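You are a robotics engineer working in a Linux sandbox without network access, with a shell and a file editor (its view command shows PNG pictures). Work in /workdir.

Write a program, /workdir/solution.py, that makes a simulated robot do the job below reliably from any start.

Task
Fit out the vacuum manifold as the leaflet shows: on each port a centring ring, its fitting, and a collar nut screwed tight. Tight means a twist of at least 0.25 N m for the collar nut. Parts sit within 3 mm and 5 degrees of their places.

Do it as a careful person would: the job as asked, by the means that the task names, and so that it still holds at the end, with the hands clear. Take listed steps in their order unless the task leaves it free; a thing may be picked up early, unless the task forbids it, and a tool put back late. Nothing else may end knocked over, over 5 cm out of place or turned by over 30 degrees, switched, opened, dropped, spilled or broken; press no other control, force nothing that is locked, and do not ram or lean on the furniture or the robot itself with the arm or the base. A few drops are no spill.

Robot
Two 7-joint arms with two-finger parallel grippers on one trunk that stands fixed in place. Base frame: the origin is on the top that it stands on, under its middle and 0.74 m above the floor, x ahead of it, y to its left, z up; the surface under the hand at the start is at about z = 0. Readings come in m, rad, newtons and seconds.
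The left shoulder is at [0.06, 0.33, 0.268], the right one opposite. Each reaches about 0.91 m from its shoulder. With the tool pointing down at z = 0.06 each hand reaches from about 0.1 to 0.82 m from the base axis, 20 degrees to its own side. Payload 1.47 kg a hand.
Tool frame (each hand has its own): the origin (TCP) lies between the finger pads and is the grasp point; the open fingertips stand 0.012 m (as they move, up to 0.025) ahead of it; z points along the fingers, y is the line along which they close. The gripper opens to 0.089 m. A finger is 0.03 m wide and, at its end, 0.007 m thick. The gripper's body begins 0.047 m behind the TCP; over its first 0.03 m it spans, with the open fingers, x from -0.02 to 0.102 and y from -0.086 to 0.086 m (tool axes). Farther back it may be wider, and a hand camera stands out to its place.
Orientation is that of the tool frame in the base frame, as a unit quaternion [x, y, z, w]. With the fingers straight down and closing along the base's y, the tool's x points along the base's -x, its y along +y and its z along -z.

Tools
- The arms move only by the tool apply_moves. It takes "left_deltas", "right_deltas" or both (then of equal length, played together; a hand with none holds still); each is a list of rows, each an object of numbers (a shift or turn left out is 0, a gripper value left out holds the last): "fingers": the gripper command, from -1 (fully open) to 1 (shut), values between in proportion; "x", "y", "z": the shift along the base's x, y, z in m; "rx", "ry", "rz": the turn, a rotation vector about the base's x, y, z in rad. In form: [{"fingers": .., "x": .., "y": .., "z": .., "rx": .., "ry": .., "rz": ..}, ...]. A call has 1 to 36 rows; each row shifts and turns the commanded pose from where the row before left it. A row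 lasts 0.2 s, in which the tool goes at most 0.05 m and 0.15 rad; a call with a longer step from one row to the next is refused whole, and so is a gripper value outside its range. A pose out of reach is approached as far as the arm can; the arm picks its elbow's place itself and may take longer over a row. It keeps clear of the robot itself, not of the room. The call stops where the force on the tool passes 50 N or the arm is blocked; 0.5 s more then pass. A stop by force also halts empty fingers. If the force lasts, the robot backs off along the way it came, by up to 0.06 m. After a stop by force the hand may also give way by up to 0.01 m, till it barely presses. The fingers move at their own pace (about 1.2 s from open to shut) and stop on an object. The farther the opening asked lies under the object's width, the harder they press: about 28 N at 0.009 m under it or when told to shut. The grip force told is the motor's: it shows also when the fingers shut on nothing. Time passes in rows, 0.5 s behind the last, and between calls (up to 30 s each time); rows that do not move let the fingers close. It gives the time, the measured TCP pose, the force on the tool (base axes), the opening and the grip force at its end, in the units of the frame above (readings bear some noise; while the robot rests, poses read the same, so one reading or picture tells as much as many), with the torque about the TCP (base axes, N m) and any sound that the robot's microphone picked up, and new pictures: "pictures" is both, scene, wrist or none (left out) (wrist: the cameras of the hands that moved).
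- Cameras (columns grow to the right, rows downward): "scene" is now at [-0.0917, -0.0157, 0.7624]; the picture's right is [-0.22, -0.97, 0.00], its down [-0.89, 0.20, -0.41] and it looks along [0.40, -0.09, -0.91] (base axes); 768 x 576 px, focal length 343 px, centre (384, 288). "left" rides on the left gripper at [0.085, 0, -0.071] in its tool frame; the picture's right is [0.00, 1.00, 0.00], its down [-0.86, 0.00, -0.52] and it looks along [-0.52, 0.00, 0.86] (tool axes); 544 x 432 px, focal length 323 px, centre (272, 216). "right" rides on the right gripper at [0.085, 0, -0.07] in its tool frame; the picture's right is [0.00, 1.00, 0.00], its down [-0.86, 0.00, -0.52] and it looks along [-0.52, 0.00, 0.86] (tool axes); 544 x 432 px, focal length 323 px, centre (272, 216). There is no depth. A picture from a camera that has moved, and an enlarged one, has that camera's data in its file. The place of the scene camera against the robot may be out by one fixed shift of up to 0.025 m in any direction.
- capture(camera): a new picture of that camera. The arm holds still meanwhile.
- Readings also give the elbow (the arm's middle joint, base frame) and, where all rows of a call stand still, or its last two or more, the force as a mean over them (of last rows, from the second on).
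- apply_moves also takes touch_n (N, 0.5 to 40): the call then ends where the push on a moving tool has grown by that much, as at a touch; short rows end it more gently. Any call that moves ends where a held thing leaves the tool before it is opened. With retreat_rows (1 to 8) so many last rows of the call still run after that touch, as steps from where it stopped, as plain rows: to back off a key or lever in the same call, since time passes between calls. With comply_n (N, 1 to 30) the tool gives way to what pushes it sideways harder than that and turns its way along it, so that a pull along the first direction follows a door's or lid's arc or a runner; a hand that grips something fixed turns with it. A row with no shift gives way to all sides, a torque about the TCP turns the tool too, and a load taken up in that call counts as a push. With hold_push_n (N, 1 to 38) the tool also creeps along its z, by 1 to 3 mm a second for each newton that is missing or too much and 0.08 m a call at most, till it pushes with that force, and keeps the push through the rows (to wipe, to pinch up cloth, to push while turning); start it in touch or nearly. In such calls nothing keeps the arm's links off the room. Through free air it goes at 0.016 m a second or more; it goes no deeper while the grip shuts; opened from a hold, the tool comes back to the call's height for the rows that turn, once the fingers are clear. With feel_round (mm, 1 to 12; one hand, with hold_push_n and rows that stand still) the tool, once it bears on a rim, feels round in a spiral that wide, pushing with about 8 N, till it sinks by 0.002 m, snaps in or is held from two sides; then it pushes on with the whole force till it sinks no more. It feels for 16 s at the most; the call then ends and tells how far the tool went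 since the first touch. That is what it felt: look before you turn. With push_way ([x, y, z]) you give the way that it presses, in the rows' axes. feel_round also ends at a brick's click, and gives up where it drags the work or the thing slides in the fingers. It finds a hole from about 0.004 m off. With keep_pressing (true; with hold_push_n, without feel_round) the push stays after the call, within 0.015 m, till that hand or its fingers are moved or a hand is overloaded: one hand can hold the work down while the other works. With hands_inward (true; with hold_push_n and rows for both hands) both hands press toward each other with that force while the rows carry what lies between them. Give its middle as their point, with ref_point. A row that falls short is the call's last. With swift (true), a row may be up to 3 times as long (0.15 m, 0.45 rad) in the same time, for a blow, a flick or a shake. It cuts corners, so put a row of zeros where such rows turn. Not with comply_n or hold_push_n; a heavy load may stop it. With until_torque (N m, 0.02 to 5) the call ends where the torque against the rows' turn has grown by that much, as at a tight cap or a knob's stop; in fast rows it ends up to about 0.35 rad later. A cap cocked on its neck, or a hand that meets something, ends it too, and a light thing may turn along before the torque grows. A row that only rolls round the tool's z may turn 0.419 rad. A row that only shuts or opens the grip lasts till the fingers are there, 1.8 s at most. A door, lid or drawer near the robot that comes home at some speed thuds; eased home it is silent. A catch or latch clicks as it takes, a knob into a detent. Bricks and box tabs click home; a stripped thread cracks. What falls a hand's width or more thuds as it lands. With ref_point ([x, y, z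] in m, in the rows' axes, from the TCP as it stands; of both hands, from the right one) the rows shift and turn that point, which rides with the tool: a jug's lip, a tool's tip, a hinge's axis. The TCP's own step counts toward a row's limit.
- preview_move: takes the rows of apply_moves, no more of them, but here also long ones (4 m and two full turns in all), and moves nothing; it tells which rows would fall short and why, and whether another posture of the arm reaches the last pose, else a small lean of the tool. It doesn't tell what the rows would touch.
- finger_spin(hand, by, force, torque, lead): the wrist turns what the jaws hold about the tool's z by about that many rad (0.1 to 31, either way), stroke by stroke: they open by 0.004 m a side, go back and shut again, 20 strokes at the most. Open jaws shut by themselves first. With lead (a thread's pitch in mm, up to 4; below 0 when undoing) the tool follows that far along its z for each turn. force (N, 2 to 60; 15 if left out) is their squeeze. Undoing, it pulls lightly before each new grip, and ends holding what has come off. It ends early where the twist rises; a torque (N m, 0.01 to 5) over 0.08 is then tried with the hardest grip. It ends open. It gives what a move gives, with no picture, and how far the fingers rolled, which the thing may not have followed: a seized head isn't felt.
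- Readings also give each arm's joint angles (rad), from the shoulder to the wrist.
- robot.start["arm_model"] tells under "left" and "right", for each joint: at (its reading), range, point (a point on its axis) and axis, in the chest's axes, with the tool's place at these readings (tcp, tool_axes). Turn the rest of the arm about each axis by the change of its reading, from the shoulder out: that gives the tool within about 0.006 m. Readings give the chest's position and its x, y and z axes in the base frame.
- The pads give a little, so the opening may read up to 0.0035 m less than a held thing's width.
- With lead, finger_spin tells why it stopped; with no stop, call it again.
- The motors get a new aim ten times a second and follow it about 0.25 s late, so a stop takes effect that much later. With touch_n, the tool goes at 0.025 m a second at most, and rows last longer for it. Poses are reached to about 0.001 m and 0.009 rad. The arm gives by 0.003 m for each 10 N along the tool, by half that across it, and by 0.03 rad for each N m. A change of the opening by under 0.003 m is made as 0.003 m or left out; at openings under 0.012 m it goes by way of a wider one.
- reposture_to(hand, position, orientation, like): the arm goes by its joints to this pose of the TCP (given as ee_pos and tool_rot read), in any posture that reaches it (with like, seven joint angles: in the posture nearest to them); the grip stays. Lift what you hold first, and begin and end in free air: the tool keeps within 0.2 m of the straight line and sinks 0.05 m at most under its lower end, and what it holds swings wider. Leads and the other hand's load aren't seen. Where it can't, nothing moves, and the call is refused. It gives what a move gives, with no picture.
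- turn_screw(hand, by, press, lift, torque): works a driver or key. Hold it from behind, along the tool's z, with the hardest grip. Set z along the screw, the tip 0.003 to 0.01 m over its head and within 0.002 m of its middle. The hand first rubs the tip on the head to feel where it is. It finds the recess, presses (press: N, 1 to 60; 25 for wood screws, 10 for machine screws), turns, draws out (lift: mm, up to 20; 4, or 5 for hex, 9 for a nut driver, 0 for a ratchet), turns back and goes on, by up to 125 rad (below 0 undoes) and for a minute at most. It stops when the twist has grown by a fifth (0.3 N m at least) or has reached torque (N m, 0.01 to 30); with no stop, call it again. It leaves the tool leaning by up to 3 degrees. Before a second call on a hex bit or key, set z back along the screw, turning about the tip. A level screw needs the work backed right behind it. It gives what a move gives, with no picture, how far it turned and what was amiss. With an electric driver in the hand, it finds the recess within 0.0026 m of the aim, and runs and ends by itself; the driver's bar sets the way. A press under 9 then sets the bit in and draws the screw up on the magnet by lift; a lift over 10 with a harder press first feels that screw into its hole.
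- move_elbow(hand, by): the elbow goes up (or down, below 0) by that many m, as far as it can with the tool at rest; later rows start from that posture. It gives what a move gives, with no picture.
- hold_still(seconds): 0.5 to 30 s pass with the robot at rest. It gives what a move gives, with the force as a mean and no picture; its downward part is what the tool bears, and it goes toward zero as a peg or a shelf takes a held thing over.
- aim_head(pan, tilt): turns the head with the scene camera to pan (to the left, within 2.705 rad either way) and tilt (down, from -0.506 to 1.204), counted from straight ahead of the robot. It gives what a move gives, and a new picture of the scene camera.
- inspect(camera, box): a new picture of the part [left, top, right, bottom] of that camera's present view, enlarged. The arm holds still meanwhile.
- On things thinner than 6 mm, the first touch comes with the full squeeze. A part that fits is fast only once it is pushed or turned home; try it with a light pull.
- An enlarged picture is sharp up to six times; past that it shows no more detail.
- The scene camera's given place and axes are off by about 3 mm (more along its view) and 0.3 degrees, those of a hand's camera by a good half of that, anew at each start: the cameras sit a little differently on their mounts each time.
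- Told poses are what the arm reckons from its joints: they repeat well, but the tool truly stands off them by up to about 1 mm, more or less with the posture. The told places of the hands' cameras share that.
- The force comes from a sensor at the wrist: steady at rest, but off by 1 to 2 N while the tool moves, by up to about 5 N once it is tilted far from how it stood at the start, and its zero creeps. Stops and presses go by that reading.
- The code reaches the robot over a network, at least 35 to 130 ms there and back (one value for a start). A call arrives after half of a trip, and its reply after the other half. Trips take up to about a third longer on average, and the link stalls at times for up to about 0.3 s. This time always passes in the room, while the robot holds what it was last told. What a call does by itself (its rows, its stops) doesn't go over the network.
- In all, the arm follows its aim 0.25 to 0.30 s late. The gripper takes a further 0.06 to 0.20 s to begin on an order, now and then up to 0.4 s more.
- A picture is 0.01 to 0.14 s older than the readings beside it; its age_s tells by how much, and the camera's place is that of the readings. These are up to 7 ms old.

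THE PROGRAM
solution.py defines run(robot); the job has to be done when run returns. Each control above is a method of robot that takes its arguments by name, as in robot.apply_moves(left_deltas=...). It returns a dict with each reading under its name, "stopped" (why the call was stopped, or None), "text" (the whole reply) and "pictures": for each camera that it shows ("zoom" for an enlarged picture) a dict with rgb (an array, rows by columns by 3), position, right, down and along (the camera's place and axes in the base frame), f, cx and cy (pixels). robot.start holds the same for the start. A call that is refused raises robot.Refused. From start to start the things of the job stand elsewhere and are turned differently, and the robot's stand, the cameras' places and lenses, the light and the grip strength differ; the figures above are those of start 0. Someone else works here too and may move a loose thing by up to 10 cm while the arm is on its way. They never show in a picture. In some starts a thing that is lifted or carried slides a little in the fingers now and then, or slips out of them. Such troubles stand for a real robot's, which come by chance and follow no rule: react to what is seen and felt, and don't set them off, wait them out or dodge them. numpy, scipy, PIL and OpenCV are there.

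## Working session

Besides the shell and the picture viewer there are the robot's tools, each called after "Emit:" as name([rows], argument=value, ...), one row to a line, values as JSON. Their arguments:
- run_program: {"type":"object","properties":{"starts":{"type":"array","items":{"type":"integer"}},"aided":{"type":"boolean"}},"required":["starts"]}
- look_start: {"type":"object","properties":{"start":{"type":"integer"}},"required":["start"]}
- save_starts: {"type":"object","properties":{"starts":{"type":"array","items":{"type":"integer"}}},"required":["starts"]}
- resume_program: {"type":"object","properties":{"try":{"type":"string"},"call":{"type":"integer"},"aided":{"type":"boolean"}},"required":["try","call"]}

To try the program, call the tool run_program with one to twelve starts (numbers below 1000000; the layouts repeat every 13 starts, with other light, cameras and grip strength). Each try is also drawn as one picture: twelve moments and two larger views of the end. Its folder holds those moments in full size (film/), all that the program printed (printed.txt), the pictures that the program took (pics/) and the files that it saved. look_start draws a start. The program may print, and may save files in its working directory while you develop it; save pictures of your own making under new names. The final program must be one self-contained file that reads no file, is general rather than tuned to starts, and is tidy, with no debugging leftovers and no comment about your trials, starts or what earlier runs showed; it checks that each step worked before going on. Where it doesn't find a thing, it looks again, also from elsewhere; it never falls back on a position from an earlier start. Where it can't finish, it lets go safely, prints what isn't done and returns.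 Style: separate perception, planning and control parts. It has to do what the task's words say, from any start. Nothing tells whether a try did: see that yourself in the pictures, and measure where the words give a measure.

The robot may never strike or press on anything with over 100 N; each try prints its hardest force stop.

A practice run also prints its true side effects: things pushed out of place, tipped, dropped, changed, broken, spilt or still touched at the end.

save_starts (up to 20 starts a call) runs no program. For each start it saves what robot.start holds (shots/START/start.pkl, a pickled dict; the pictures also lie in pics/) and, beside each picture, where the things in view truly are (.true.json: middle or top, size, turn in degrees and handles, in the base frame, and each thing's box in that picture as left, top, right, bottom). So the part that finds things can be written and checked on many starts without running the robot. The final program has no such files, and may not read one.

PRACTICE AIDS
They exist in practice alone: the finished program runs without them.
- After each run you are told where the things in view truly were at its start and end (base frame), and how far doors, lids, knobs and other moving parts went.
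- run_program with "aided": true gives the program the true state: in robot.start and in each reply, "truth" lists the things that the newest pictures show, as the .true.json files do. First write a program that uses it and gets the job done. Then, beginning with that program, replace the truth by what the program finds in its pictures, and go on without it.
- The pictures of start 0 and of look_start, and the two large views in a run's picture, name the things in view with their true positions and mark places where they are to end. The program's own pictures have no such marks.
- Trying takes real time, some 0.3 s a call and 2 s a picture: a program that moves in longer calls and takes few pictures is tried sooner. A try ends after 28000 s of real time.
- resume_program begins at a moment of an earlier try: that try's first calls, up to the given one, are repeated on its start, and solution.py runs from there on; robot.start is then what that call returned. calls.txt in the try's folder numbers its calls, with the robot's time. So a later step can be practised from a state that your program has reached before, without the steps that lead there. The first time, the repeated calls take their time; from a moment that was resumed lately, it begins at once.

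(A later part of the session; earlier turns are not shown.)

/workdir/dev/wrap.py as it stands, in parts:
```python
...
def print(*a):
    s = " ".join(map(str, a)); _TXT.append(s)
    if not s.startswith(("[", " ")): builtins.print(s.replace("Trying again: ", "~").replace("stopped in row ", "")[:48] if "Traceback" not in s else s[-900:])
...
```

View /tmp/m.png

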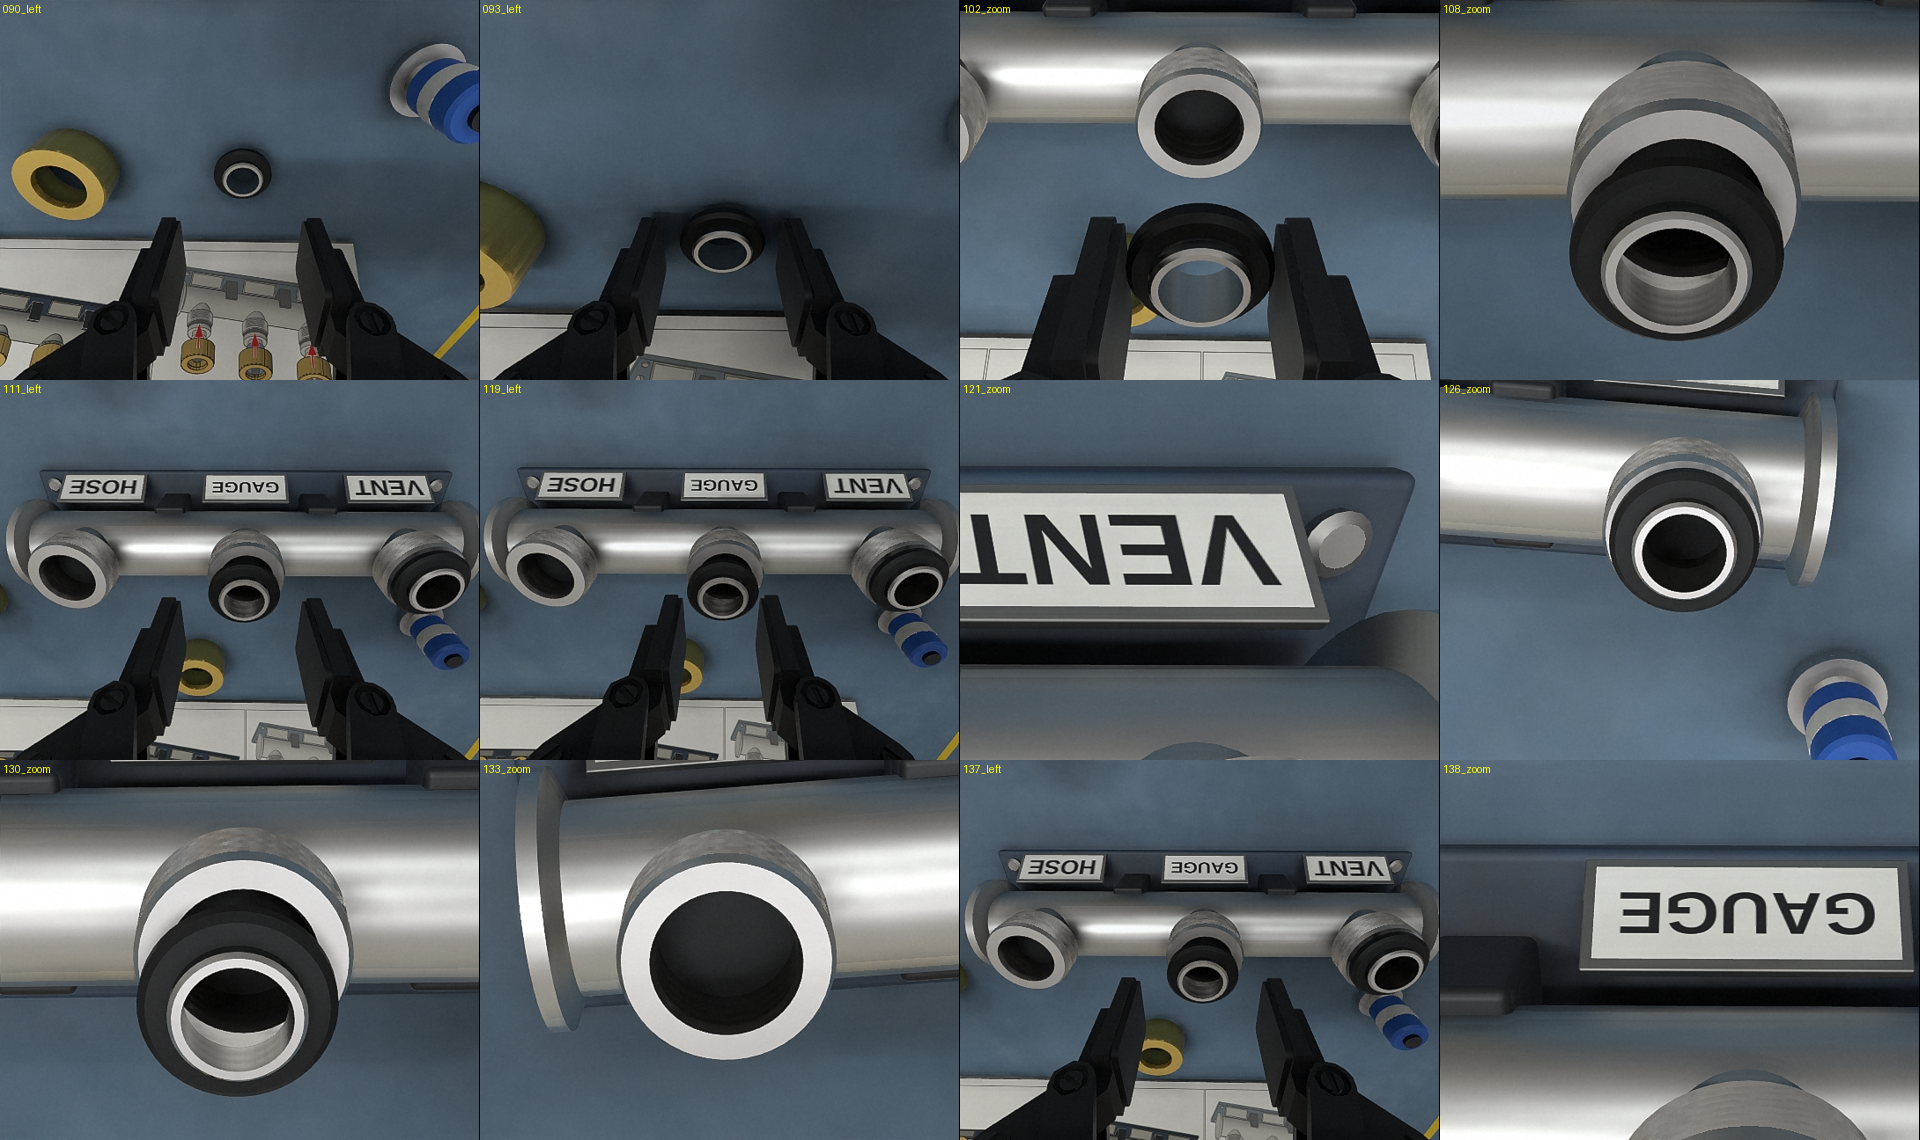

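```bash
cd /workdir && sed -n 1,330p src/p1_perception.py
```

```text
# ======================================================================================
# Perception: finding and measuring the round parts in the hand cameras' pictures
# ======================================================================================

FIXED = 1e-6  # the slack of a quantity that is taken as known


def log_colours(rgb):
    """Lightness, warmth and greenness; exposure and colour cast only add constants to them."""
    r, g, b = np.moveaxis(np.log(rgb + 4), -1, 0)
    return np.stack([(r + g + b) / 3, r - b, g - (r + b) / 2], -1)


def bench_colour(rgb):
    """The log colour of the blue-grey bench, or None if too little of it shows."""
    small = cv2.resize(rgb.astype(np.float32), None, fx=0.25, fy=0.25, interpolation=cv2.INTER_AREA)
    colours = log_colours(small).reshape(-1, 3)
    light, warm, green = colours.T
    bluish = colours[(warm > -0.65) & (warm < -0.04) & (abs(green - 0.03) < 0.08) & (light > 3.6)]
    if len(bluish) < 0.12 * len(colours):
        return None
    warmth = np.percentile(bluish[:, 1], 12)
    for _ in range(4):
        alike = bluish[np.argsort(abs(bluish[:, 1] - warmth))[:len(colours) // 10]]
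        warmth = np.median(alike[:, 1])
    return np.median(bluish[abs(bluish[:, 1] - warmth) < 0.1], 0)


@dataclass(eq=False)
class Camera:
    """A pinhole camera; the columns of its pose are right, down and along."""
    pose: Pose
    f: float
    centre: np.ndarray
    size: tuple

    def depth(self, points):
        return (points - self.pose.p) @ self.pose.axis

    def project(self, points):
        local = (points - self.pose.p) @ self.pose.R
        return self.centre + self.f * local[..., :2] / np.maximum(local[..., 2:], 1e-3)

    def rays(self, pixels):
        flat = (pixels - self.centre) / self.f
        return flat @ self.pose.R[:, :2].T + self.pose.axis

    def at_height(self, pixels, z):
        rays = self.rays(pixels)
        return self.pose.p + rays * (z - self.pose.p[2]) / np.minimum(rays[..., 2:], -1e-3)

    def cover(self, solids, margin=0):
        """The mask of the pixels that convex solids, each given by its points, take up."""
        mask = np.zeros(self.size, np.uint8)
        for points in solids:
            if self.depth(points).min() > 0.005:
                outline = cv2.convexHull(np.round(self.project(points)).astype(np.int32))
                cv2.fillConvexPoly(mask, outline, 1)
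        return cv2.dilate(mask, np.ones((2 * margin + 1,) * 2, np.uint8)) > 0

    def past_fingers(self, tool, opening):
        """The mask of the pixels that the fingers leave free."""
        boxes = [tool @ grid(*box.T) for box in finger_boxes(opening)]
        return ~self.cover(boxes, int(0.008 * self.f))


def look_up(image, pixels):
    """The image's values at these pixels, zero outside of it."""
    column, row = np.moveaxis(np.round(pixels).astype(int), -1, 0)
    inside = (row >= 0) & (row < image.shape[0]) & (column >= 0) & (column < image.shape[1])
    return image[row * inside, column * inside] * inside


class View:
    """One picture, with the finishes and the edges that show in it."""

    def __init__(self, rgb, camera, bench, open_pixels):
        self.rgb, self.camera, self.bench = rgb.astype(np.float32), camera, bench
        self.open = open_pixels

    def without(self, solids):
        """The same picture with the pixels of these solids left out."""
        view = copy.copy(self)
        view.open = self.open & ~self.camera.cover(solids, int(0.006 * self.camera.f))
        return view

    def shows(self, points):
        return look_up(self.open, self.camera.project(points))

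    @cached_property
    def colours(self):
        return np.moveaxis(log_colours(cv2.GaussianBlur(self.rgb, (0, 0), 0.8)) - self.bench, -1, 0)

    @cached_property
    def finishes(self):
        """For each finish, how well each pixel agrees with it, from 0 to 1."""
        light, warm, green = self.colours
        brass = ramp(warm, 0.42, 0.62) * ramp(green, 0.01, 0.08)
        blue = ramp(warm, -0.2, -0.42)
        plain = (1 - brass) * (1 - blue) * ramp(abs(green), 0.25, 0.15)
        black = ramp(light - np.clip(warm, 0, 0.3), -0.55, -0.85) * plain
        dark = np.maximum(black, ramp(light, 0.0, -0.2) * ramp(warm, 0.14, 0.24) * plain)
        pale = ramp(light + 2 * np.clip(warm, -0.1, 0.3), 0.3, 0.6) * plain
        bench = ramp(abs(warm), 0.24, 0.12) * ramp(abs(green), 0.14, 0.07)
        return {BENCH: bench, BLACK: black, DARK: dark, BRASS: brass, BLUE: blue, PALE: pale}

    @cached_property
    def slopes(self):
        fine = log_colours(cv2.GaussianBlur(self.rgb, (0, 0), 0.7) + 40)
        coarse = log_colours(cv2.GaussianBlur(self.rgb, (0, 0), 1.1) + 40)
        channels = np.dstack([fine[..., 0], 0.6 * coarse[..., 1]])
        return np.dstack([cv2.Sobel(channels, cv2.CV_32F, *way, scale=1 / 8) for way in ((1, 0), (0, 1))])

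    def contrast(self, pixels, normals):
        """The edge strength at pixels[i, j] across normals[i]."""
        slopes = cv2.remap(self.slopes, pixels.astype(np.float32), None, cv2.INTER_CUBIC)
        return norm(slopes[..., :2] * normals[:, None, :1] + slopes[..., 2:] * normals[:, None, 1:])

    def nearest_edges(self, pixels, normals, reach):
        """How far along each normal the likeliest edge lies; NaN where there is none in reach."""
        offsets = np.arange(-np.ceil(reach) - 1, np.ceil(reach) + 1.1, 0.5)
        profile = self.contrast(pixels[:, None] + offsets[:, None] * normals[:, None], normals)
        before, here, after = profile[:, :-2], profile[:, 1:-1], profile[:, 2:]
        peaks = (here > before) & (here >= after) & (here > 0.018)
        merit = peaks * np.sqrt(here) * np.exp(-(offsets[1:-1] / reach) ** 2)
        best = np.arange(len(pixels)), merit.argmax(1)
        bend = np.minimum(before[best] - 2 * here[best] + after[best], -1e-9)
        found = offsets[1:-1][best[1]] + 0.25 * (before[best] - after[best]) / bend
        return np.where(peaks[best], found, np.nan)

    def bare_bench(self, known):
        """The mask of the pixels that show the bench, its tape, or only the known solids on it."""
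        light, warm, green = self.colours
        mat = (abs(warm - 0.2) < 0.2) & (green > 0.12) & (green < 0.35) & (light > -0.8)
        top = ((self.finishes[BENCH] > 0.5) & (light > -1.0) & (light < 0.45)) | mat
        top = ndimage.median_filter(top.astype(np.uint8), 5) > 0
        labels, _ = ndimage.label(ndimage.binary_opening(top, iterations=2))
        top = (np.bincount(labels.ravel())[labels] > 1500) & (labels > 0)
        tape = ndimage.binary_dilation(self.finishes[BRASS] > 0.3) & ndimage.binary_dilation(top, iterations=12)
        bare = (top | tape | self.camera.cover(known, 5)).astype(np.uint8)
        return (cv2.morphologyEx(bare, cv2.MORPH_CLOSE, np.ones((7, 7), np.uint8)) > 0) & self.open


@dataclass(eq=False)
class Part:
    """A part as seen: `likeness` rates its colours and `support` its edges, each from 0 to 1."""
    shape: Shape
    pose: Pose
    likeness: float = 1.0
    support: float = 1.0

    @property
    def middle(self):
        return self.pose @ self.shape.middle

    @property
    def hull(self):
        return self.pose @ self.shape.hull

    @property
    def block(self):
        return Block(self.pose, self.shape.height, self.shape.radius)

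    @property
    def tilt(self):
        return angle_between(self.pose.axis, Z)

    @property
    def merit(self):
        return self.likeness + self.support


class Template:
    """The finishes that a shape in some pose would show to a camera, as points in space."""

    def __init__(self, camera, shape, pose, on_bench, cells=28):
        middle, back = pose @ shape.middle, pose.inverse()
        across = swing(Z, middle - camera.pose.p)[:, :2]
        steps = np.linspace(-1.25, 1.25, cells) * shape.extent
        rays = middle + grid(steps, steps) @ across.T - camera.pose.p
        reach, face = shape.cast(back @ camera.pose.p, rays @ back.R.T)
        hit = np.isfinite(reach)
        points = camera.pose.p + rays * np.where(hit, reach, 1)[:, None]
        finish = np.where(hit, shape.finish[face], MIRROR)
        if pose.axis[2] < 0.8:  # on a fallen part, bare metal is pale where it mirrors the ceiling
            normals = (unit(level(back @ points)) * shape.normals[face, :1] + Z * shape.normals[face, 1:]) @ pose.R.T
            upward = unit(rays - 2 * normals * np.sum(rays * normals, 1, keepdims=True))[:, 2]
            finish = np.where(hit & (finish >= PALE), np.where(upward > 0.4, PALE, MIRROR), finish)
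        if on_bench:
            gap = ndimage.distance_transform_edt(~hit.reshape(cells, cells)).ravel()
            finish[(gap > 1) & (gap < 3.5)] = BENCH
        self.groups = {f: points[finish == f] for f in range(MIRROR) if np.sum(finish == f) > 2}
        self.anchor = self.groups.get(shape.cue, points[hit]).mean(0)

    def likeness(self, view, shifts):
        """How well the picture agrees with the template at each of these shifts."""
        total = weights = 0
        for finish, points in self.groups.items():
            pixels = view.camera.project(points + shifts[:, None])
            seen = look_up(view.open, pixels)
            agreement = np.where(seen, look_up(view.finishes[finish], pixels), 0.45).mean(1)
            weight = min(len(points), 60) ** 0.5
            total, weights = total + weight * np.log(agreement + 0.05), weights + weight
        return np.exp(total / weights) - 0.05


def traced(view, shape, pose):
    """The shape's lines as the view should show them: points, their pixels and pixel normals."""
    points, tangents = shape.lines(pose.inverse() @ view.camera.pose.p)
    pixels = view.camera.project(pose @ points)
    along = unit(view.camera.project(pose @ (points + 1e-4 * tangents)) - pixels)
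    seen = look_up(view.open, pixels)
    return (pose @ points)[seen], pixels[seen], along[seen, ::-1] * (1, -1), seen.mean()


def fit_edges(view, shape, pose, slack, axes=np.eye(3), search=0.003, squash=FIXED):
    """Move the pose until the shape's lines lie on the picture's edges.

    `slack` tells how far the pose may be off along and about the columns of `axes`, and the
    lines are first sought within `search` along the two loosest of them. `squash` is the share
    by which the shape may give along the second column.
    Gives the pose and the share of the lines that found an edge.
    """
    camera, slack = view.camera, np.array([*slack, squash])
    points, pixels, normals, share = traced(view, shape, pose)
    if share < 0.35:
        return pose, 0.0
    scale = camera.f / camera.depth(pose @ shape.middle)
    steps = np.linspace(-search, search, 2 * int(np.clip(search * scale, 3, 14)) + 1)
    shifts = np.zeros((len(steps) ** 2, 3))
    shifts[:, np.argsort(-slack[:3], kind="stable")[:2]] = grid(steps, steps)
    every = len(points) // 120 + 1
    strength = view.contrast(camera.project(points[::every, None] + shifts @ axes.T), normals[::every])
    merit = np.sqrt(strength).mean(0) * (1 - 0.04 * norm(shifts / slack[:3]) ** 2)
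    change = np.r_[shifts[merit.argmax()], 0, 0, 0, 0]
    pose = pose.shifted(axes @ change[:3])
    for reach in np.maximum(np.array([1.5, 1.2, 0.9, 0.7, 0.5, 0.5]) * 1e-3 * scale, 1.2):
        points, pixels, normals, share = traced(view, shape, pose)
        if share < 0.35:
            return pose, 0.0
        misses = np.nan_to_num(view.nearest_edges(pixels, normals, reach), nan=1e3)
        middle, across = pose @ shape.middle, np.outer(axes[:, 1], axes[:, 1])
        motions = [*axes.T, *(np.cross(axis, points - middle) for axis in axes.T), (points - middle) @ across]
        slopes = np.stack([np.sum((camera.project(points + 1e-5 * motion) - pixels) * normals, 1)
                           for motion in motions], 1) / 1e-5
        weights = 0.3 / (1 + (misses / (0.7 * reach)) ** 2) ** 2
        step = np.linalg.solve((slopes.T * weights) @ slopes + np.diag(slack ** -2),
                               (slopes.T * weights) @ misses - change / slack ** 2)
        change += step
        pose = pose.turned(turn(axes @ step[3:6]) + step[6] * across, middle).shifted(axes @ step[:3])
    return pose, float(np.mean(abs(misses - slopes @ step) < max(0.7, 0.0004 * scale)))


def resting(shape, axis):
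    """The shape with its axis this way and its middle over the origin, touching the bench."""
    pose = Pose(np.zeros(3), swing(Z, axis))
    return pose.shifted(-level(pose @ shape.middle) - Z * (pose @ shape.hull)[:, 2].min())


def leaning(angle, count):
    """So many directions all round that lean by this angle from straight up."""
    return np.sin(angle) * heading(np.arange(count) * 2 * np.pi / count) + np.cos(angle) * Z


@lru_cache
def fallen_poses(shape):
    """The ways in which a part can come to rest on the bench, apart from upright."""
    if shape is RING:
        return [resting(shape, axis) for axis in (*leaning(np.pi / 2, 16)[:8], *leaning(0.5, 6))]
    lying = min(np.arange(np.pi / 2, 1.9, 0.02), key=lambda angle: (resting(shape, leaning(angle, 1)[0]) @ shape.middle)[2])
    return [resting(shape, axis) for axis in (-Z, *leaning(lying, 16), *leaning(0.5, 6))]


def blobs(view, finish, height, limit=18):
    """Pixels at the middles of part-sized patches of a finish; first those with the bench all round."""
    camera, cell = view.camera, 0.003
    span, size = 1.5 * (camera.pose.p[2] - height), (0.016 if finish == BRASS else 0.011) / cell
    steps = np.arange(-span, span, cell)
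    pixels = camera.project(level(camera.pose.p) + grid(steps, steps, [height])).reshape(len(steps), -1, 2)

    def from_above(image, blur):
        return cv2.GaussianBlur(look_up(image * view.open, pixels).astype(np.float32), (0, 0), blur)

    response = from_above(view.finishes[finish], size) - 0.8 * from_above(view.finishes[finish], 2.2 * size)
    bench = from_above(view.finishes[BENCH] * (1 - view.finishes[PALE]), 2.2 * size)
    peaks = (response == ndimage.maximum_filter(response, 7)) & (response > 0.13 - 0.1 * bench)
    return pixels[peaks][np.argsort(-(response * bench)[peaks])[:limit]]


def match_colours(view, shape, pose, blob=None, steps=(0.003, 0.001)):
    """Slide the pose level, from the blob's pixel if one is given, to where the colours fit best."""
    camera, shift = view.camera, np.zeros(3)
    if blob is not None:
        middle = pose @ shape.middle
        pose = pose.shifted(camera.at_height(blob, middle[2]) - middle)
    template = Template(camera, shape, pose, on_bench=np.min(pose @ shape.hull @ Z) < 0.001)
    if blob is not None:
        shift = camera.at_height(blob, template.anchor[2]) - template.anchor
    for step in steps:
        shifts = shift + grid(*[step * np.arange(-3, 4)] * 2, [0])
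        likeness = template.likeness(view, shifts) - norm(shifts - shift)
        shift = shifts[likeness.argmax()]
        if likeness.max() < 0.35:
            break
    return Part(shape, pose.shifted(shift), float(likeness.max()), 0.0)


def match_resting(view, part):
    """The part fitted to the edges, with its lowest point kept as high as it is. Upright ones stay so."""
    shape, standing = part.shape, abs(part.pose.axis[2]) > 0.9999
    pose, support = fit_edges(view, shape, part.pose, (0.01, 0.01, 0.001, *[0.005 if standing else 0.2] * 3))
    rest = resting(shape, (part.pose if standing else pose).axis).shifted(Z * part.hull[:, 2].min())
    middle = view.camera.at_height(view.camera.project(pose @ shape.middle), (rest @ shape.middle)[2])
    return Part(shape, rest.shifted(level(middle)), part.likeness, support)


def match_freely(view, part):
    """The part fitted to the edges, with its height and its tilt measured too."""
    pose, support = fit_edges(view, part.shape, part.pose, (0.01, 0.01, 0.005, 0.2, 0.2, 0.2))
    return Part(part.shape, pose, part.likeness, support)


def best_match(view, shape, poses, blob=None, refine=match_resting):
    """The best part that shows near one of these poses, or at the blob in such an attitude."""
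    def best_of(parts):
        refined = [refine(view, part) if part.likeness > (0.25 if blob is None else 0.45) else part for part in parts]
        return max(refined, key=lambda part: part.merit)

    likeliest = sorted((match_colours(view, shape, pose, blob) for pose in poses), key=lambda part: -part.likeness)
    best = best_of([match_colours(view, shape, poses[0], blob, steps=[0.0005]), *likeliest[:6]])
```

```bash
cd /workdir && sed -n 330,642p src/p1_perception.py
```

```text
    best = best_of([match_colours(view, shape, poses[0], blob, steps=[0.0005]), *likeliest[:6]])
    if best.support and abs(best.pose.axis[2]) < 0.8:
        turned = [best.pose.turned(turn(Z * yaw), best.middle) for yaw in (*np.arange(-3, 4) * 0.08, np.pi)]
        best = best_of([match_colours(view, shape, pose) for pose in turned])
    return best


PLAUSIBLE, CERTAIN = 1.0, 1.5  # merits of a part in a whole picture and in an enlarged one


def find_parts(view, shape, poses):
    """All that looks like a part of this shape, in the attitude and at the height of one of the poses."""
    matches = [best_match(view, shape, poses, blob) for blob in blobs(view, shape.cue, (poses[0] @ shape.middle)[2])]
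    return distinct(part for part in matches if part.merit > PLAUSIBLE)


def distinct(parts):
    """The best of each bunch of parts that claim the same room."""
    kept = []
    for part in sorted(parts, key=lambda part: -part.merit):
        if all(norm(part.middle - other.middle) > 0.03 for other in kept):
            kept.append(part)
    return kept


def find_held(view, tool, load, opening):
    """The load, in the tool frame, after any sliding or swinging between the fingers."""
    shape = load.shape
    roundness, squash = (opening / RING.width, 0.02) if shape is RING else (1, FIXED)
    hand = tool @ Pose(np.zeros(3), np.diag([1, roundness, 1]))

    def fitted(pose, slack):
        pose, support = fit_edges(view, shape, hand @ pose, slack, tool.R, 0.004, squash)
        pose = tool.inverse() @ pose
        return Part(shape, Pose(pose.p, swing(Z, unit(pose.axis))), support=support)

    moved = Part(shape, load.pose, support=0.0)
    for pitch, slide in sorted(grid(np.arange(-3, 4) * 0.15, (0, 0.005, 0.01)), key=lambda way: norm(way / (30, 1))):
        guess = load.pose.turned(turn(Y * pitch), load.pose @ shape.waist).shifted(Z * slide)
        moved = max(moved, fitted(guess, (0.004, 0.003, 0.002, 0.002, 0.1, FIXED)), key=lambda part: part.support)
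        if moved.support > 0.8:
            break
    if abs(moved.middle[2] - load.middle[2]) > 0.0018 or angle_between(moved.pose.axis, load.pose.axis) > 0.035:
        return moved
    start = load.pose.shifted(level(moved.middle - load.middle))
    return fitted(start, (0.004, 0.003, FIXED, FIXED, FIXED, FIXED))


def lettering(word, width, height):
    """The word in dark capitals of this size on a pale ground."""
    sheet = np.zeros((120, 480), np.uint8)
    cv2.putText(sheet, word, (10, 100), cv2.FONT_HERSHEY_SIMPLEX, 3, 255, 10)
    left, top, wide, high = cv2.boundingRect(sheet)
    ink = cv2.resize(sheet[top:top + high, left:left + wide], (width, height), interpolation=cv2.INTER_AREA)
    return cv2.GaussianBlur(255 - np.pad(ink, 3).astype(np.float32), (0, 0), 1)


class Manifold:
    """The manifold, with its origin under the middle port and y along the row of ports."""

    def __init__(self, pose):
        self.pose = pose
        self.stacks = [[PORT] for _ in FITTINGS]
        self.label_scores = np.zeros((len(FITTINGS), len(FITTINGS)))

    @classmethod
    def among(cls, ports):
        """The manifold, if three of the things that look like ports stand in a row as its ports do."""
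        places = sorted((level(port.middle) for port in ports), key=lambda place: -place[1])
        for first, middle, last in itertools.permutations(places, 3):
            if abs(norm(first - last) - 2 * PORT_SPACING) < 0.01 and norm(first + last - 2 * middle) < 0.015:
                return cls(Pose((first + last) / 2, turn(Z * (bearing(first - last) - np.pi / 2))))
        return None

    def layers(self, port):
        """All that belongs on this port, from the bottom up."""
        return [PORT, RING, FITTINGS[self.names[port]], NUT]

    def missing(self):
        """The ports and shapes of the parts that are not yet home, in the leaflet's order."""
        return [(port, self.layers(port)[layer]) for layer in (1, 2, 3)
                for port, stack in enumerate(self.stacks) if layer >= len(stack)]

    def home(self, port, shape):
        """The part as it sits on this port when it is home."""
        return Part(shape, Pose(self.pose @ np.array([0, (1 - port) * PORT_SPACING, SEAT[shape]])))

    def stack(self, port):
        return [self.home(port, shape) for shape in self.stacks[port]]

    def body(self):
        """Blocks for the plate, the labels and saddles on it, the tube and its end flanges."""
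        plate = [Block(self.pose, height, half_sides=(half, 0.131)) for height, half in ((0.009, 0.036), (0.015, 0.031), (0.03, 0.025))]
        tube = [Block(self.pose @ Pose(np.array([0, start, TUBE_HEIGHT]), swing(Z, Y)), length, radius)
                for start, length, radius in ((-0.131, 0.01, 0.028), (-0.121, 0.242, 0.02), (0.121, 0.01, 0.028))]
        return plate + tube

    def towers(self, finished=False):
        """Blocks round the ports and all that stands or is to stand on them, which is slim above the nuts."""
        blocks = []
        for port in PORTS:
            stack = self.layers(port) if finished else self.stacks[port]
            foot = Pose(level(self.home(port, PORT).middle) + Z * TUBE_HEIGHT)
            top, radius = max(SEAT[shape] + shape.height for shape in stack), max(shape.radius for shape in stack)
            blocks += [Block(foot, min(top, SEAT[NUT] + NUT.height) - TUBE_HEIGHT, radius),
                       Block(foot, top - TUBE_HEIGHT, SENSOR.width / 2)]
        return blocks

    def port_under(self, part):
        """The port on which the part lies, if any."""
        for port in PORTS:
            if part.middle[2] > PORT_TOP and norm(level(part.middle - self.home(port, PORT).middle)) < 0.025:
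                return port
        return None

    def past_fitting(self, view, port):
        """The view without the body of this port's fitting, which hides some of its nut."""
        fitting = self.home(port, self.layers(port)[2])
        return view.without([fitting.pose @ (fitting.shape.hull * (0.75, 0.75, 0.8) + Z * 0.011)])

    def match(self, view, port, shape):
        """What the view shows of such a part, upright on this port."""
        return best_match(view, shape, [self.home(port, shape).pose])

    def uppermost(self, view, port):
        """The part that lies on top on this port, however it lies; for the glare there, its edges count most."""
        matches = []
        for shape in self.layers(port)[:len(self.stacks[port]) + 1]:
            home = self.home(port, shape)
            perched = [home.pose.turned(swing(Z, axis), home.middle).shifted(Z * 0.005) for axis in (Z, *leaning(0.2, 6))]
            for poses in ([home.pose], perched):
                matches.append(best_match(self.past_fitting(view, port) if shape is NUT else view, shape, poses,
                                          refine=match_freely))
        return max(matches, key=lambda part: part.support + 0.2 * part.likeness - 0.3 * part.tilt)

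    def read_labels(self, view):
        """Rate each name against each of the sloping labels on the camera's side."""
        side = np.sign((self.pose.inverse() @ view.camera.pose.p)[0])
        down, right = np.array([0.75 * side, 0, -0.66]), side * Y
        rows, columns = np.arange(-0.016, 0.016, 0.0005), np.arange(-0.03, 0.03, 0.0005)
        for port, scores in enumerate(self.label_scores):
            points = grid(rows, columns) @ [down, right] + (0.03 * side, (1 - port) * PORT_SPACING, 0.014)
            pixels = view.camera.project(self.pose @ points).reshape(len(rows), -1, 2)
            label = cv2.remap(view.rgb.mean(2), pixels.astype(np.float32), None, cv2.INTER_CUBIC)
            for k, word in enumerate(FITTINGS):
                for width, height in itertools.product(range(80, 94, 2), (16, 19, 22)):
                    fit = cv2.matchTemplate(label, lettering(word, width, height), cv2.TM_CCOEFF_NORMED)
                    scores[k] = max(scores[k], fit.max())

    @property
    def names(self):
        """The ports' names by their labels, or None while these are not legible."""
        order = max(itertools.permutations(PORTS), key=lambda order: self.label_scores[PORTS, order].sum())
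        return [list(FITTINGS)[k] for k in order] if self.label_scores[PORTS, order].mean() > 0.55 else None


class Eye:
    """A hand camera: makes views of its pictures and learns how it truly sits on its mount."""

    MOUNT_SLACK = np.array([0.0015, 0.0015, 0.002, 0.003, 0.003, 0.003])

    def __init__(self):
        self.correction = Pose(np.zeros(3))
        self.calibrated = False
        self.benches = dict.fromkeys(("lit", "shaded"), np.array([4.5, -0.3, 0.03]))

    def view(self, picture, tool, opening, enlarged=False):
        axes = Rotation.from_matrix(np.c_[picture["right"], picture["down"], picture["along"]])
        camera = Camera(Pose(np.array(picture["position"]), axes.as_matrix()) @ self.correction, picture["f"],
                        np.array([picture["cx"], picture["cy"]]) - 0.5, picture["rgb"].shape[:2])
        light = "lit" if camera.pose.p[2] > 0.2 else "shaded"
        if not enlarged and (bench := bench_colour(picture["rgb"])) is not None:
            self.benches[light] = bench
        return View(picture["rgb"], camera, self.benches[light], camera.past_fingers(tool, opening))

    def calibrate(self, sightings, frame):
        """Fit the mount to sightings, each a camera pose, a landmark and where that seemed to be.

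        The landmarks are given in a level frame that is roughly known; gives it as it then is.
        """
        told = [pose @ self.correction.inverse() for pose, _, _ in sightings]
        sights = [pose.inverse() @ seen for pose, _, seen in sightings]
        marks = np.array([mark for _, mark, _ in sightings])

        def mount_and_frame(x):
            slip = x[:6] * self.MOUNT_SLACK
            return Pose(slip[:3], turn(slip[3:])), frame @ Pose(level(x[6:]) / 1000, turn(Z * x[6:] / 100))

        def misfit(x):
            correction, placed = mount_and_frame(x)
            eyes = np.array([pose @ correction.p for pose in told])
            rays = np.array([pose @ correction @ sight for pose, sight in zip(told, sights)]) - eyes
            points = eyes + rays * ((marks - eyes) / rays[:, 2:])[:, 2:]
            return np.r_[(points - placed @ marks)[:, :2].ravel() / 0.0004, x[:6]]

        self.correction, placed = mount_and_frame(least_squares(misfit, np.zeros(9), loss="soft_l1", f_scale=2).x)
        self.calibrated = True
        return placed


class BenchMap:
    """For each cell of the bench, how tall an unknown thing there could be and how well it was searched."""

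    CELL, STEP, TALLEST = 0.01, 0.02, 0.29
    CORNER, SIZE = np.array([-0.3, -1.2, 0.0]), (130, 240)

    def __init__(self):
        self.cells = (self.CORNER + self.CELL * grid(*map(np.arange, self.SIZE), [0])).reshape(*self.SIZE, 3)
        self.ceiling = np.full(self.SIZE, self.TALLEST)
        self.unsearched = np.ones(self.SIZE)
        for block in ROBOT_STAND:
            self.ceiling[block.distance(self.cells + Z * block.pose.p[2]) < 0.02] = 0
        self.distances = self.distance_field()

    def distance_field(self):
        """For each cell, level by level, the distance from the space that was never seen to be free."""
        levels = np.arange(self.CELL / 2, self.TALLEST + 0.04, self.CELL)
        unseen = ndimage.grey_opening(self.ceiling, 2)[..., None] - self.STEP > levels
        return self.CELL * (ndimage.distance_transform_edt(~unseen) - ndimage.distance_transform_edt(unseen) + unseen - 0.5)

    def clearance(self, points):
        """How near the points come to unseen space; below zero, how deep they reach into it."""
        indices = (points - self.CORNER) / self.CELL - Z / 2
        return ndimage.map_coordinates(self.distances, indices.T, order=1, mode="nearest").min()

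    def carve(self, view, known):
        """Lower the ceiling to every line of sight that reaches the bare bench."""
        bare = ndimage.binary_erosion(view.bare_bench(known), iterations=2)
        for height in np.arange(0, self.TALLEST, self.STEP):
            if height < view.camera.pose.p[2] - 0.08:
                free = look_up(bare, view.camera.project(self.cells + Z * height))
                self.ceiling[free] = np.minimum(self.ceiling[free], height)
        self.distances = self.distance_field()
        searched = self.in_sight(view.camera, view.open, self.cells)
        empty = look_up(bare, view.camera.project(self.cells))
        self.unsearched[searched] *= np.where(empty, 0.05, 0.5)[searched]

    @staticmethod
    def in_sight(camera, open_pixels, cells):
        """Whether a part on each cell would show whole, and large enough to be known."""
        return (look_up(open_pixels, camera.project(cells)) & look_up(open_pixels, camera.project(cells + Z * 0.05))
                & (norm(cells - camera.pose.p) < min(0.56, 1.6 * camera.pose.p[2])))


class Scene:
    """All that is known of the bench: the manifold, the loose parts and the free room.

    `astray` holds, for each shape of which a part went missing, where that was last known to be.
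    """

    def __init__(self):
        self.manifold, self.ports, self.loose, self.map, self.astray = None, [], [], BenchMap(), {}

    def parts(self, shape):
        return [part for part in self.loose if part.shape is shape]

    def blocks(self):
        """The known things on the bench."""
        fixed = self.manifold.body() + self.manifold.towers() if self.manifold else []
        return fixed + [part.block for part in self.loose]

    def forget(self, part):
        self.loose = [known for known in self.loose if known is not part]

    def lose(self, part):
        """Note that the part may now lie anywhere, and any way up."""
        self.forget(part)
        self.map.unsearched[:] = 1
        self.astray[part.shape] = part.middle

    def attitudes(self, shape):
        return [resting(shape, Z)] + (fallen_poses(shape) if shape in self.astray else [])

    def observe(self, view, magnify):
        """Bring all up to date from a view; `magnify` gives an enlarged view of some points."""
        if not self.manifold:
            self.ports = distinct(self.ports + find_parts(view, PORT, [Pose(Z * SEAT[PORT])]))
            self.manifold = Manifold.among(self.ports)
        bench = view.without([block.hull for block in self.manifold.towers()] if self.manifold else [])
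        for part in [part for part in self.loose if self.has_gone(bench, part)]:
            self.lose(part)
        for part in distinct(part for shape in LOOSE_SHAPES for part in find_parts(bench, shape, self.attitudes(shape))):
            if bench.shows(part.hull).mean() > 0.7:
                self.note(part, magnify)
        self.map.carve(view, [block.hull for block in self.blocks()])

    def hides(self, part, eye):
        """Whether other things stand between the eye and the part."""
        sights = np.linspace(eye, part.hull, 25)
        others = [block for block in self.blocks() + ROBOT_STAND if block.pose is not part.pose]
        return np.any([block.distance(sights) < 0 for block in others], (0, 1)).mean() > 0.15

    def has_gone(self, view, part):
        eye = view.camera.pose.p
        if not view.shows(part.hull).all() or norm(part.middle - eye) > 0.3 or self.hides(part, eye):
            return False
        return Template(view.camera, part.shape, part.pose, False).likeness(view, np.zeros((1, 3)))[0] < 0.15

    def note(self, part, magnify):
        """Move a known part to where it now shows, or take up a new one after a closer look."""
        for known in self.parts(part.shape):
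            if norm(known.middle - part.middle) < 0.01 and angle_between(known.pose.axis, part.pose.axis) < 0.3:
                known.pose = known.pose.shifted(level(part.middle - known.middle))
                return
        view = magnify(part.hull)
        blob = view.camera.project(Template(view.camera, part.shape, part.pose, False).anchor)
        upright = best_match(view, part.shape, [resting(part.shape, Z)], blob)
        part = best_match(view, part.shape, [part.pose, *self.attitudes(part.shape)], blob)
        if part.tilt < 0.1:
            part = upright
        rivals = [known for known in self.loose if norm(known.middle - part.middle) < 0.03]
        if part.merit > max([CERTAIN] + [rival.merit for rival in rivals if rival.shape is not part.shape]):
            self.loose = [known for known in self.loose if known not in rivals] + [part]
```

```bash
cd /workdir && cat > solution.py <<'E'
import numpy as np
def show(r):
    print({k:(np.round(v,4).tolist() if not isinstance(v,(str,dict,type(None))) else v) for k,v in r.items() if k.startswith('left') or k in('stopped','time_s')})
    for t in r.get('truth',[]) if not isinstance(r.get('truth'),dict) else r['truth'].items():
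        if 'ring' in str(t)[:60]: print('  ',str(t)[:400])
def run(robot):
    show(robot.start); print(robot.start['text'][:300])
    show(robot.capture(camera='left'))
E
cat runs/036_start203/pics/102_zoom.json; ls runs/036_start203/pics | sed -n 60,75p
```

```text
{"position": [0.1694, -0.108, 0.2153], "right": [0.0005, 1.0, -0.001], "down": [0.7997, 0.0003, 0.6003], "along": [0.6003, -0.0011, -0.7997], "f": 616.8, "cx": 269.1, "cy": 193.1, "age_s": 0.04}090_left.png
093_left.json
093_left.png
102_zoom.json
102_zoom.png
108_zoom.json
108_zoom.png
111_left.json
111_left.png
119_left.json
119_left.png
120_left.json
120_left.png
121_zoom.json
121_zoom.png
122_zoom.json
```

Emit:
resume_program(try="036_start203", call=82, aided=true)

```text
start 203: the program ran to its end; ended at 130 s after 1 calls; force stops 0; side effects: manifold seal1 is still touched; picture: runs/037_start203/film.png
truly, at the start (base frame, m): centring ring middle [0.347, -0.041, 0.007], turned 88.0 degrees; vent plug middle [0.443, 0.181, 0.024], turned 10.0 degrees; centring ring middle [0.403, -0.047, 0.007], turned 3.0 degrees; vacuum sensor middle [0.347, 0.046, 0.026], turned -8.0 degrees; centring ring middle [0.289, 0.182, 0.007], turned 11.0 degrees; hose nozzle middle [0.145, -0.093, 0.024], turned -59.0 degrees; collar nut middle [0.4, -0.15, 0.013], turned 120.0 degrees; collar nut middle [0.144, -0.188, 0.013], turned 71.0 degrees; collar nut middle [0.323, -0.334, 0.013], turned -71.0 degrees; stirrer gland middle [0.262, -0.469, 0.077], turned -90.0 degrees; leaflet middle [0.56, -0.173, 0.133], turned -91.0 degrees; scrap tray middle [0.29, 0.287, 0.018], turned -90.0 degrees; stem thermometer middle [0.2, -0.469, 0.049], turned -90.0 degrees; paddle stirrer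 middle [0.475, -0.565, 0.09], turned -90.0 degrees; hand nut middle [0.26, 0.426, 0.084], turned -90.0 degrees
truly, at the end (base frame, m): centring ring middle [0.26, -0.018, 0.079], turned 117.0 degrees; vent plug middle [0.443, 0.181, 0.024], turned 10.0 degrees; centring ring middle [0.26, -0.108, 0.133], turned 4.0 degrees; vacuum sensor middle [0.347, 0.046, 0.026], turned -8.0 degrees; centring ring middle [0.289, 0.182, 0.007], turned 11.0 degrees; hose nozzle middle [0.145, -0.093, 0.024], turned -59.0 degrees; collar nut middle [0.4, -0.15, 0.013], turned 120.0 degrees; collar nut middle [0.144, -0.188, 0.013], turned 71.0 degrees; collar nut middle [0.323, -0.334, 0.013], turned -71.0 degrees; stirrer gland middle [0.262, -0.469, 0.077], turned -90.0 degrees; stem thermometer middle [0.2, -0.469, 0.049], turned -90.0 degrees; leaflet middle [0.56, -0.173, 0.133], turned -91.0 degrees; thermometer pocket middle [0.138, -0.469, 0.05], turned -90.0 degrees; glass kettle middle [0.303, -0.725, 0.07], turned -90.0 degrees; gland cap middle [0.3, -0.58, 0.007], turned -90.0 degrees; head plate middle [0.152, -0.595, 0.022], turned 90.0 degrees
{'stopped': None, 'time_s': 129.6, 'left_ee_pos': [0.2612, -0.1078, 0.1539], 'left_tool_rot': [0.0, 0.999, 0.0, 0.051], 'left_ft_force': [0.0, 0.3, -0.3], 'left_mean force': [-0.25, -0.12, -0.1], 'left_moment': [-0.04, -0.01, -0.02], 'left_opening': 0.0326, 'left_gripper_force': 2.7, 'left_joint angles': [0.293, 0.164, 0.908, 2.149, -0.291, 0.873, -1.763], 'left_elbow': [0.1241, 0.2671, 0.5522], "left joints allow a turn about the tool's z of": [1.745, -4.887]}
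   {'name': 'centring ring', 'centre': [0.26, -0.018, 0.079], 'size': [0.036, 0.036, 0.014], 'yaw': 117.0, 'tilt': 0, 'foot_top_z': [0.072, 0.086]}
   {'name': 'centring ring', 'centre': [0.26, -0.108, 0.133], 'size': [0.036, 0.036, 0.014], 'yaw': 4.0, 'tilt': 0, 'foot_top_z': [0.126, 0.14]}
   {'name': 'centring ring', 'centre': [0.289, 0.182, 0.007], 'size': [0.036, 0.036, 0.014], 'yaw': 11.0, 'tilt': 0, 'foot_top_z': [0.0, 0.014]}
time_s: 129.6
left_ee_pos: [0.2612, -0.1078, 0.1539]
left_tool_rot: [0.0, 0.999, 0.0, 0.051]
left_ft_force: [0.0, 0.3, -0.3]
left_mean force: [-0.25, -0.12, -0.1]
left_moment: [-0.04, -0.01, -0.02]
left_opening: 0.0326
left_gripper_force: 2.7
left_joint angles: [0.293, 0.164, 0.908, 2.149, -0.291, 0
{'stopped': None}
   {'name': 'centring ring', 'centre': [0.26, -0.018, 0.079], 'size': [0.036, 0.036, 0.014], 'yaw': 117.0, 'tilt': 0, 'foot_top_z': [0.072, 0.086]}
   {'name': 'centring ring', 'centre': [0.26, -0.108, 0.133], 'size': [0.036, 0.036, 0.014], 'yaw': 4.0, 'tilt': 0, 'foot_top_z': [0.126, 0.14]}
   {'name': 'centring ring', 'centre': [0.289, 0.182, 0.007], 'size': [0.036, 0.036, 0.014], 'yaw': 11.0, 'tilt': 0, 'foot_top_z': [0.0, 0.014]}
```

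Emit:
resume_program(try="036_start203", call=84, aided=true)

```text
start 203: the program ran to its end; ended at 133 s after 1 calls; force stops 0; side effects: manifold seal1 is still touched; picture: runs/038_start203/film.png
truly, at the start (base frame, m): centring ring middle [0.347, -0.041, 0.007], turned 88.0 degrees; vent plug middle [0.443, 0.181, 0.024], turned 10.0 degrees; centring ring middle [0.403, -0.047, 0.007], turned 3.0 degrees; vacuum sensor middle [0.347, 0.046, 0.026], turned -8.0 degrees; centring ring middle [0.289, 0.182, 0.007], turned 11.0 degrees; hose nozzle middle [0.145, -0.093, 0.024], turned -59.0 degrees; collar nut middle [0.4, -0.15, 0.013], turned 120.0 degrees; collar nut middle [0.144, -0.188, 0.013], turned 71.0 degrees; collar nut middle [0.323, -0.334, 0.013], turned -71.0 degrees; stirrer gland middle [0.262, -0.469, 0.077], turned -90.0 degrees; leaflet middle [0.56, -0.173, 0.133], turned -91.0 degrees; scrap tray middle [0.29, 0.287, 0.018], turned -90.0 degrees; stem thermometer middle [0.2, -0.469, 0.049], turned -90.0 degrees; paddle stirrer middle [0.475, -0.565, 0.09], turned -90.0 degrees; hand nut middle [0.26, 0.426, 0.084], turned -90.0 degrees
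truly, at the end (base frame, m): centring ring middle [0.26, -0.018, 0.079], turned 117.0 degrees; vent plug middle [0.443, 0.181, 0.024], turned 10.0 degrees; centring ring middle [0.26, -0.108, 0.087], turned 4.0 degrees; vacuum sensor middle [0.347, 0.046, 0.026], turned -8.0 degrees; centring ring middle [0.289, 0.182, 0.007], turned 11.0 degrees; hose nozzle middle [0.145, -0.093, 0.024], turned -59.0 degrees; collar nut middle [0.4, -0.15, 0.013], turned 120.0 degrees; collar nut middle [0.144, -0.188, 0.013], turned 71.0 degrees; collar nut middle [0.323, -0.334, 0.013], turned -71.0 degrees; stirrer gland middle [0.262, -0.469, 0.077], turned -90.0 degrees; stem thermometer middle [0.2, -0.469, 0.049], turned -90.0 degrees; leaflet middle [0.56, -0.173, 0.133], turned -91.0 degrees; thermometer pocket middle [0.138, -0.469, 0.05], turned -90.0 degrees; glass kettle middle [0.303, -0.725, 0.07], turned -90.0 degrees; gland cap middle [0.3, -0.58, 0.007], turned -90.0 degrees; head plate middle [0.152, -0.595, 0.022], turned 90.0 degrees
{'stopped': None, 'time_s': 132.5, 'left_ee_pos': [0.2607, -0.1078, 0.1076], 'left_tool_rot': [0.0, 0.999, 0.0, 0.051], 'left_ft_force': [0.0, 0.0, -0.1], 'left_moment': [0.0, 0.01, 0.0], 'left_opening': 0.0326, 'left_gripper_force': 3.0, 'left_joint angles': [0.349, 0.274, 0.848, 2.189, -0.431, 0.777, -1.656], 'left_elbow': [0.1532, 0.2541, 0.541], "left joints allow a turn about the tool's z of": [1.745, -4.887]}
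   {'name': 'centring ring', 'centre': [0.26, -0.018, 0.079], 'size': [0.036, 0.036, 0.014], 'yaw': 117.0, 'tilt': 0, 'foot_top_z': [0.072, 0.086]}
   {'name': 'centring ring', 'centre': [0.26, -0.108, 0.087], 'size': [0.036, 0.036, 0.014], 'yaw': 4.0, 'tilt': 0, 'foot_top_z': [0.079, 0.094]}
   {'name': 'centring ring', 'centre': [0.289, 0.182, 0.007], 'size': [0.036, 0.036, 0.014], 'yaw': 11.0, 'tilt': 0, 'foot_top_z': [0.0, 0.014]}
time_s: 132.5
left_ee_pos: [0.2607, -0.1078, 0.1076]
left_tool_rot: [0.0, 0.999, 0.0, 0.051]
left_ft_force: [0.0, 0.0, -0.1]
left_moment: [0.0, 0.01, 0.0]
left_opening: 0.0326
left_gripper_force: 3.0
left_joint angles: [0.349, 0.274, 0.848, 2.189, -0.431, 0.777, -1.656]
left_elbow: [0.1532, 0.2541, 
{'stopped': None}
   {'name': 'centring ring', 'centre': [0.26, -0.018, 0.079], 'size': [0.036, 0.036, 0.014], 'yaw': 117.0, 'tilt': 0, 'foot_top_z': [0.072, 0.086]}
   {'name': 'centring ring', 'centre': [0.26, -0.108, 0.087], 'size': [0.036, 0.036, 0.014], 'yaw': 4.0, 'tilt': 0, 'foot_top_z': [0.079, 0.094]}
   {'name': 'centring ring', 'centre': [0.289, 0.182, 0.007], 'size': [0.036, 0.036, 0.014], 'yaw': 11.0, 'tilt': 0, 'foot_top_z': [0.0, 0.014]}
```

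Emit:
resume_program(try="036_start203", call=85, aided=true)

```text
start 203: the program ran to its end; ended at 135 s after 1 calls; force stops 0; side effects: manifold seal1 is still touched; picture: runs/039_start203/film.png
truly, at the start (base frame, m): centring ring middle [0.347, -0.041, 0.007], turned 88.0 degrees; vent plug middle [0.443, 0.181, 0.024], turned 10.0 degrees; centring ring middle [0.403, -0.047, 0.007], turned 3.0 degrees; vacuum sensor middle [0.347, 0.046, 0.026], turned -8.0 degrees; centring ring middle [0.289, 0.182, 0.007], turned 11.0 degrees; hose nozzle middle [0.145, -0.093, 0.024], turned -59.0 degrees; collar nut middle [0.4, -0.15, 0.013], turned 120.0 degrees; collar nut middle [0.144, -0.188, 0.013], turned 71.0 degrees; collar nut middle [0.323, -0.334, 0.013], turned -71.0 degrees; stirrer gland middle [0.262, -0.469, 0.077], turned -90.0 degrees; leaflet middle [0.56, -0.173, 0.133], turned -91.0 degrees; scrap tray middle [0.29, 0.287, 0.018], turned -90.0 degrees; stem thermometer middle [0.2, -0.469, 0.049], turned -90.0 degrees; paddle stirrer middle [0.475, -0.565, 0.09], turned -90.0 degrees; hand nut middle [0.26, 0.426, 0.084], turned -90.0 degrees
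truly, at the end (base frame, m): centring ring middle [0.26, -0.018, 0.079], turned 117.0 degrees; vent plug middle [0.443, 0.181, 0.024], turned 10.0 degrees; centring ring middle [0.26, -0.108, 0.081], turned 4.0 degrees; vacuum sensor middle [0.347, 0.046, 0.026], turned -8.0 degrees; centring ring middle [0.289, 0.182, 0.007], turned 11.0 degrees; hose nozzle middle [0.145, -0.093, 0.024], turned -59.0 degrees; collar nut middle [0.4, -0.15, 0.013], turned 120.0 degrees; collar nut middle [0.144, -0.188, 0.013], turned 71.0 degrees; collar nut middle [0.323, -0.334, 0.013], turned -71.0 degrees; stirrer gland middle [0.262, -0.469, 0.077], turned -90.0 degrees; stem thermometer middle [0.2, -0.469, 0.049], turned -90.0 degrees; leaflet middle [0.56, -0.173, 0.133], turned -91.0 degrees; thermometer pocket middle [0.138, -0.469, 0.05], turned -90.0 degrees; glass kettle middle [0.303, -0.725, 0.07], turned -90.0 degrees; gland cap middle [0.3, -0.58, 0.007], turned -90.0 degrees; head plate middle [0.152, -0.595, 0.022], turned 90.0 degrees
{'stopped': None, 'time_s': 134.8, 'left_ee_pos': [0.2605, -0.1077, 0.1018], 'left_tool_rot': [0.0, 0.999, 0.0, 0.051], 'left_ft_force': [0.0, -0.2, 0.1], 'left_moment': [0.04, 0.01, 0.0], 'left_opening': 0.0326, 'left_gripper_force': 3.0, 'left_joint angles': [0.356, 0.288, 0.838, 2.192, -0.449, 0.764, -1.644], 'left_elbow': [0.1562, 0.2531, 0.539], "left joints allow a turn about the tool's z of": [1.745, -4.887]}
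   {'name': 'centring ring', 'centre': [0.26, -0.018, 0.079], 'size': [0.036, 0.036, 0.014], 'yaw': 117.0, 'tilt': 0, 'foot_top_z': [0.072, 0.086]}
   {'name': 'centring ring', 'centre': [0.26, -0.108, 0.081], 'size': [0.036, 0.036, 0.014], 'yaw': 4.0, 'tilt': 0, 'foot_top_z': [0.074, 0.088]}
   {'name': 'centring ring', 'centre': [0.289, 0.182, 0.007], 'size': [0.036, 0.036, 0.014], 'yaw': 11.0, 'tilt': 0, 'foot_top_z': [0.0, 0.014]}
time_s: 134.8
left_ee_pos: [0.2605, -0.1077, 0.1018]
left_tool_rot: [0.0, 0.999, 0.0, 0.051]
left_ft_force: [0.0, -0.2, 0.1]
left_moment: [0.04, 0.01, 0.0]
left_opening: 0.0326
left_gripper_force: 3.0
left_joint angles: [0.356, 0.288, 0.838, 2.192, -0.449, 0.764, -1.644]
left_elbow: [0.1562, 0.2531,
{'stopped': None}
   {'name': 'centring ring', 'centre': [0.26, -0.018, 0.079], 'size': [0.036, 0.036, 0.014], 'yaw': 117.0, 'tilt': 0, 'foot_top_z': [0.072, 0.086]}
   {'name': 'centring ring', 'centre': [0.26, -0.108, 0.081], 'size': [0.036, 0.036, 0.014], 'yaw': 4.0, 'tilt': 0, 'foot_top_z': [0.074, 0.088]}
   {'name': 'centring ring', 'centre': [0.289, 0.182, 0.007], 'size': [0.036, 0.036, 0.014], 'yaw': 11.0, 'tilt': 0, 'foot_top_z': [0.0, 0.014]}
```

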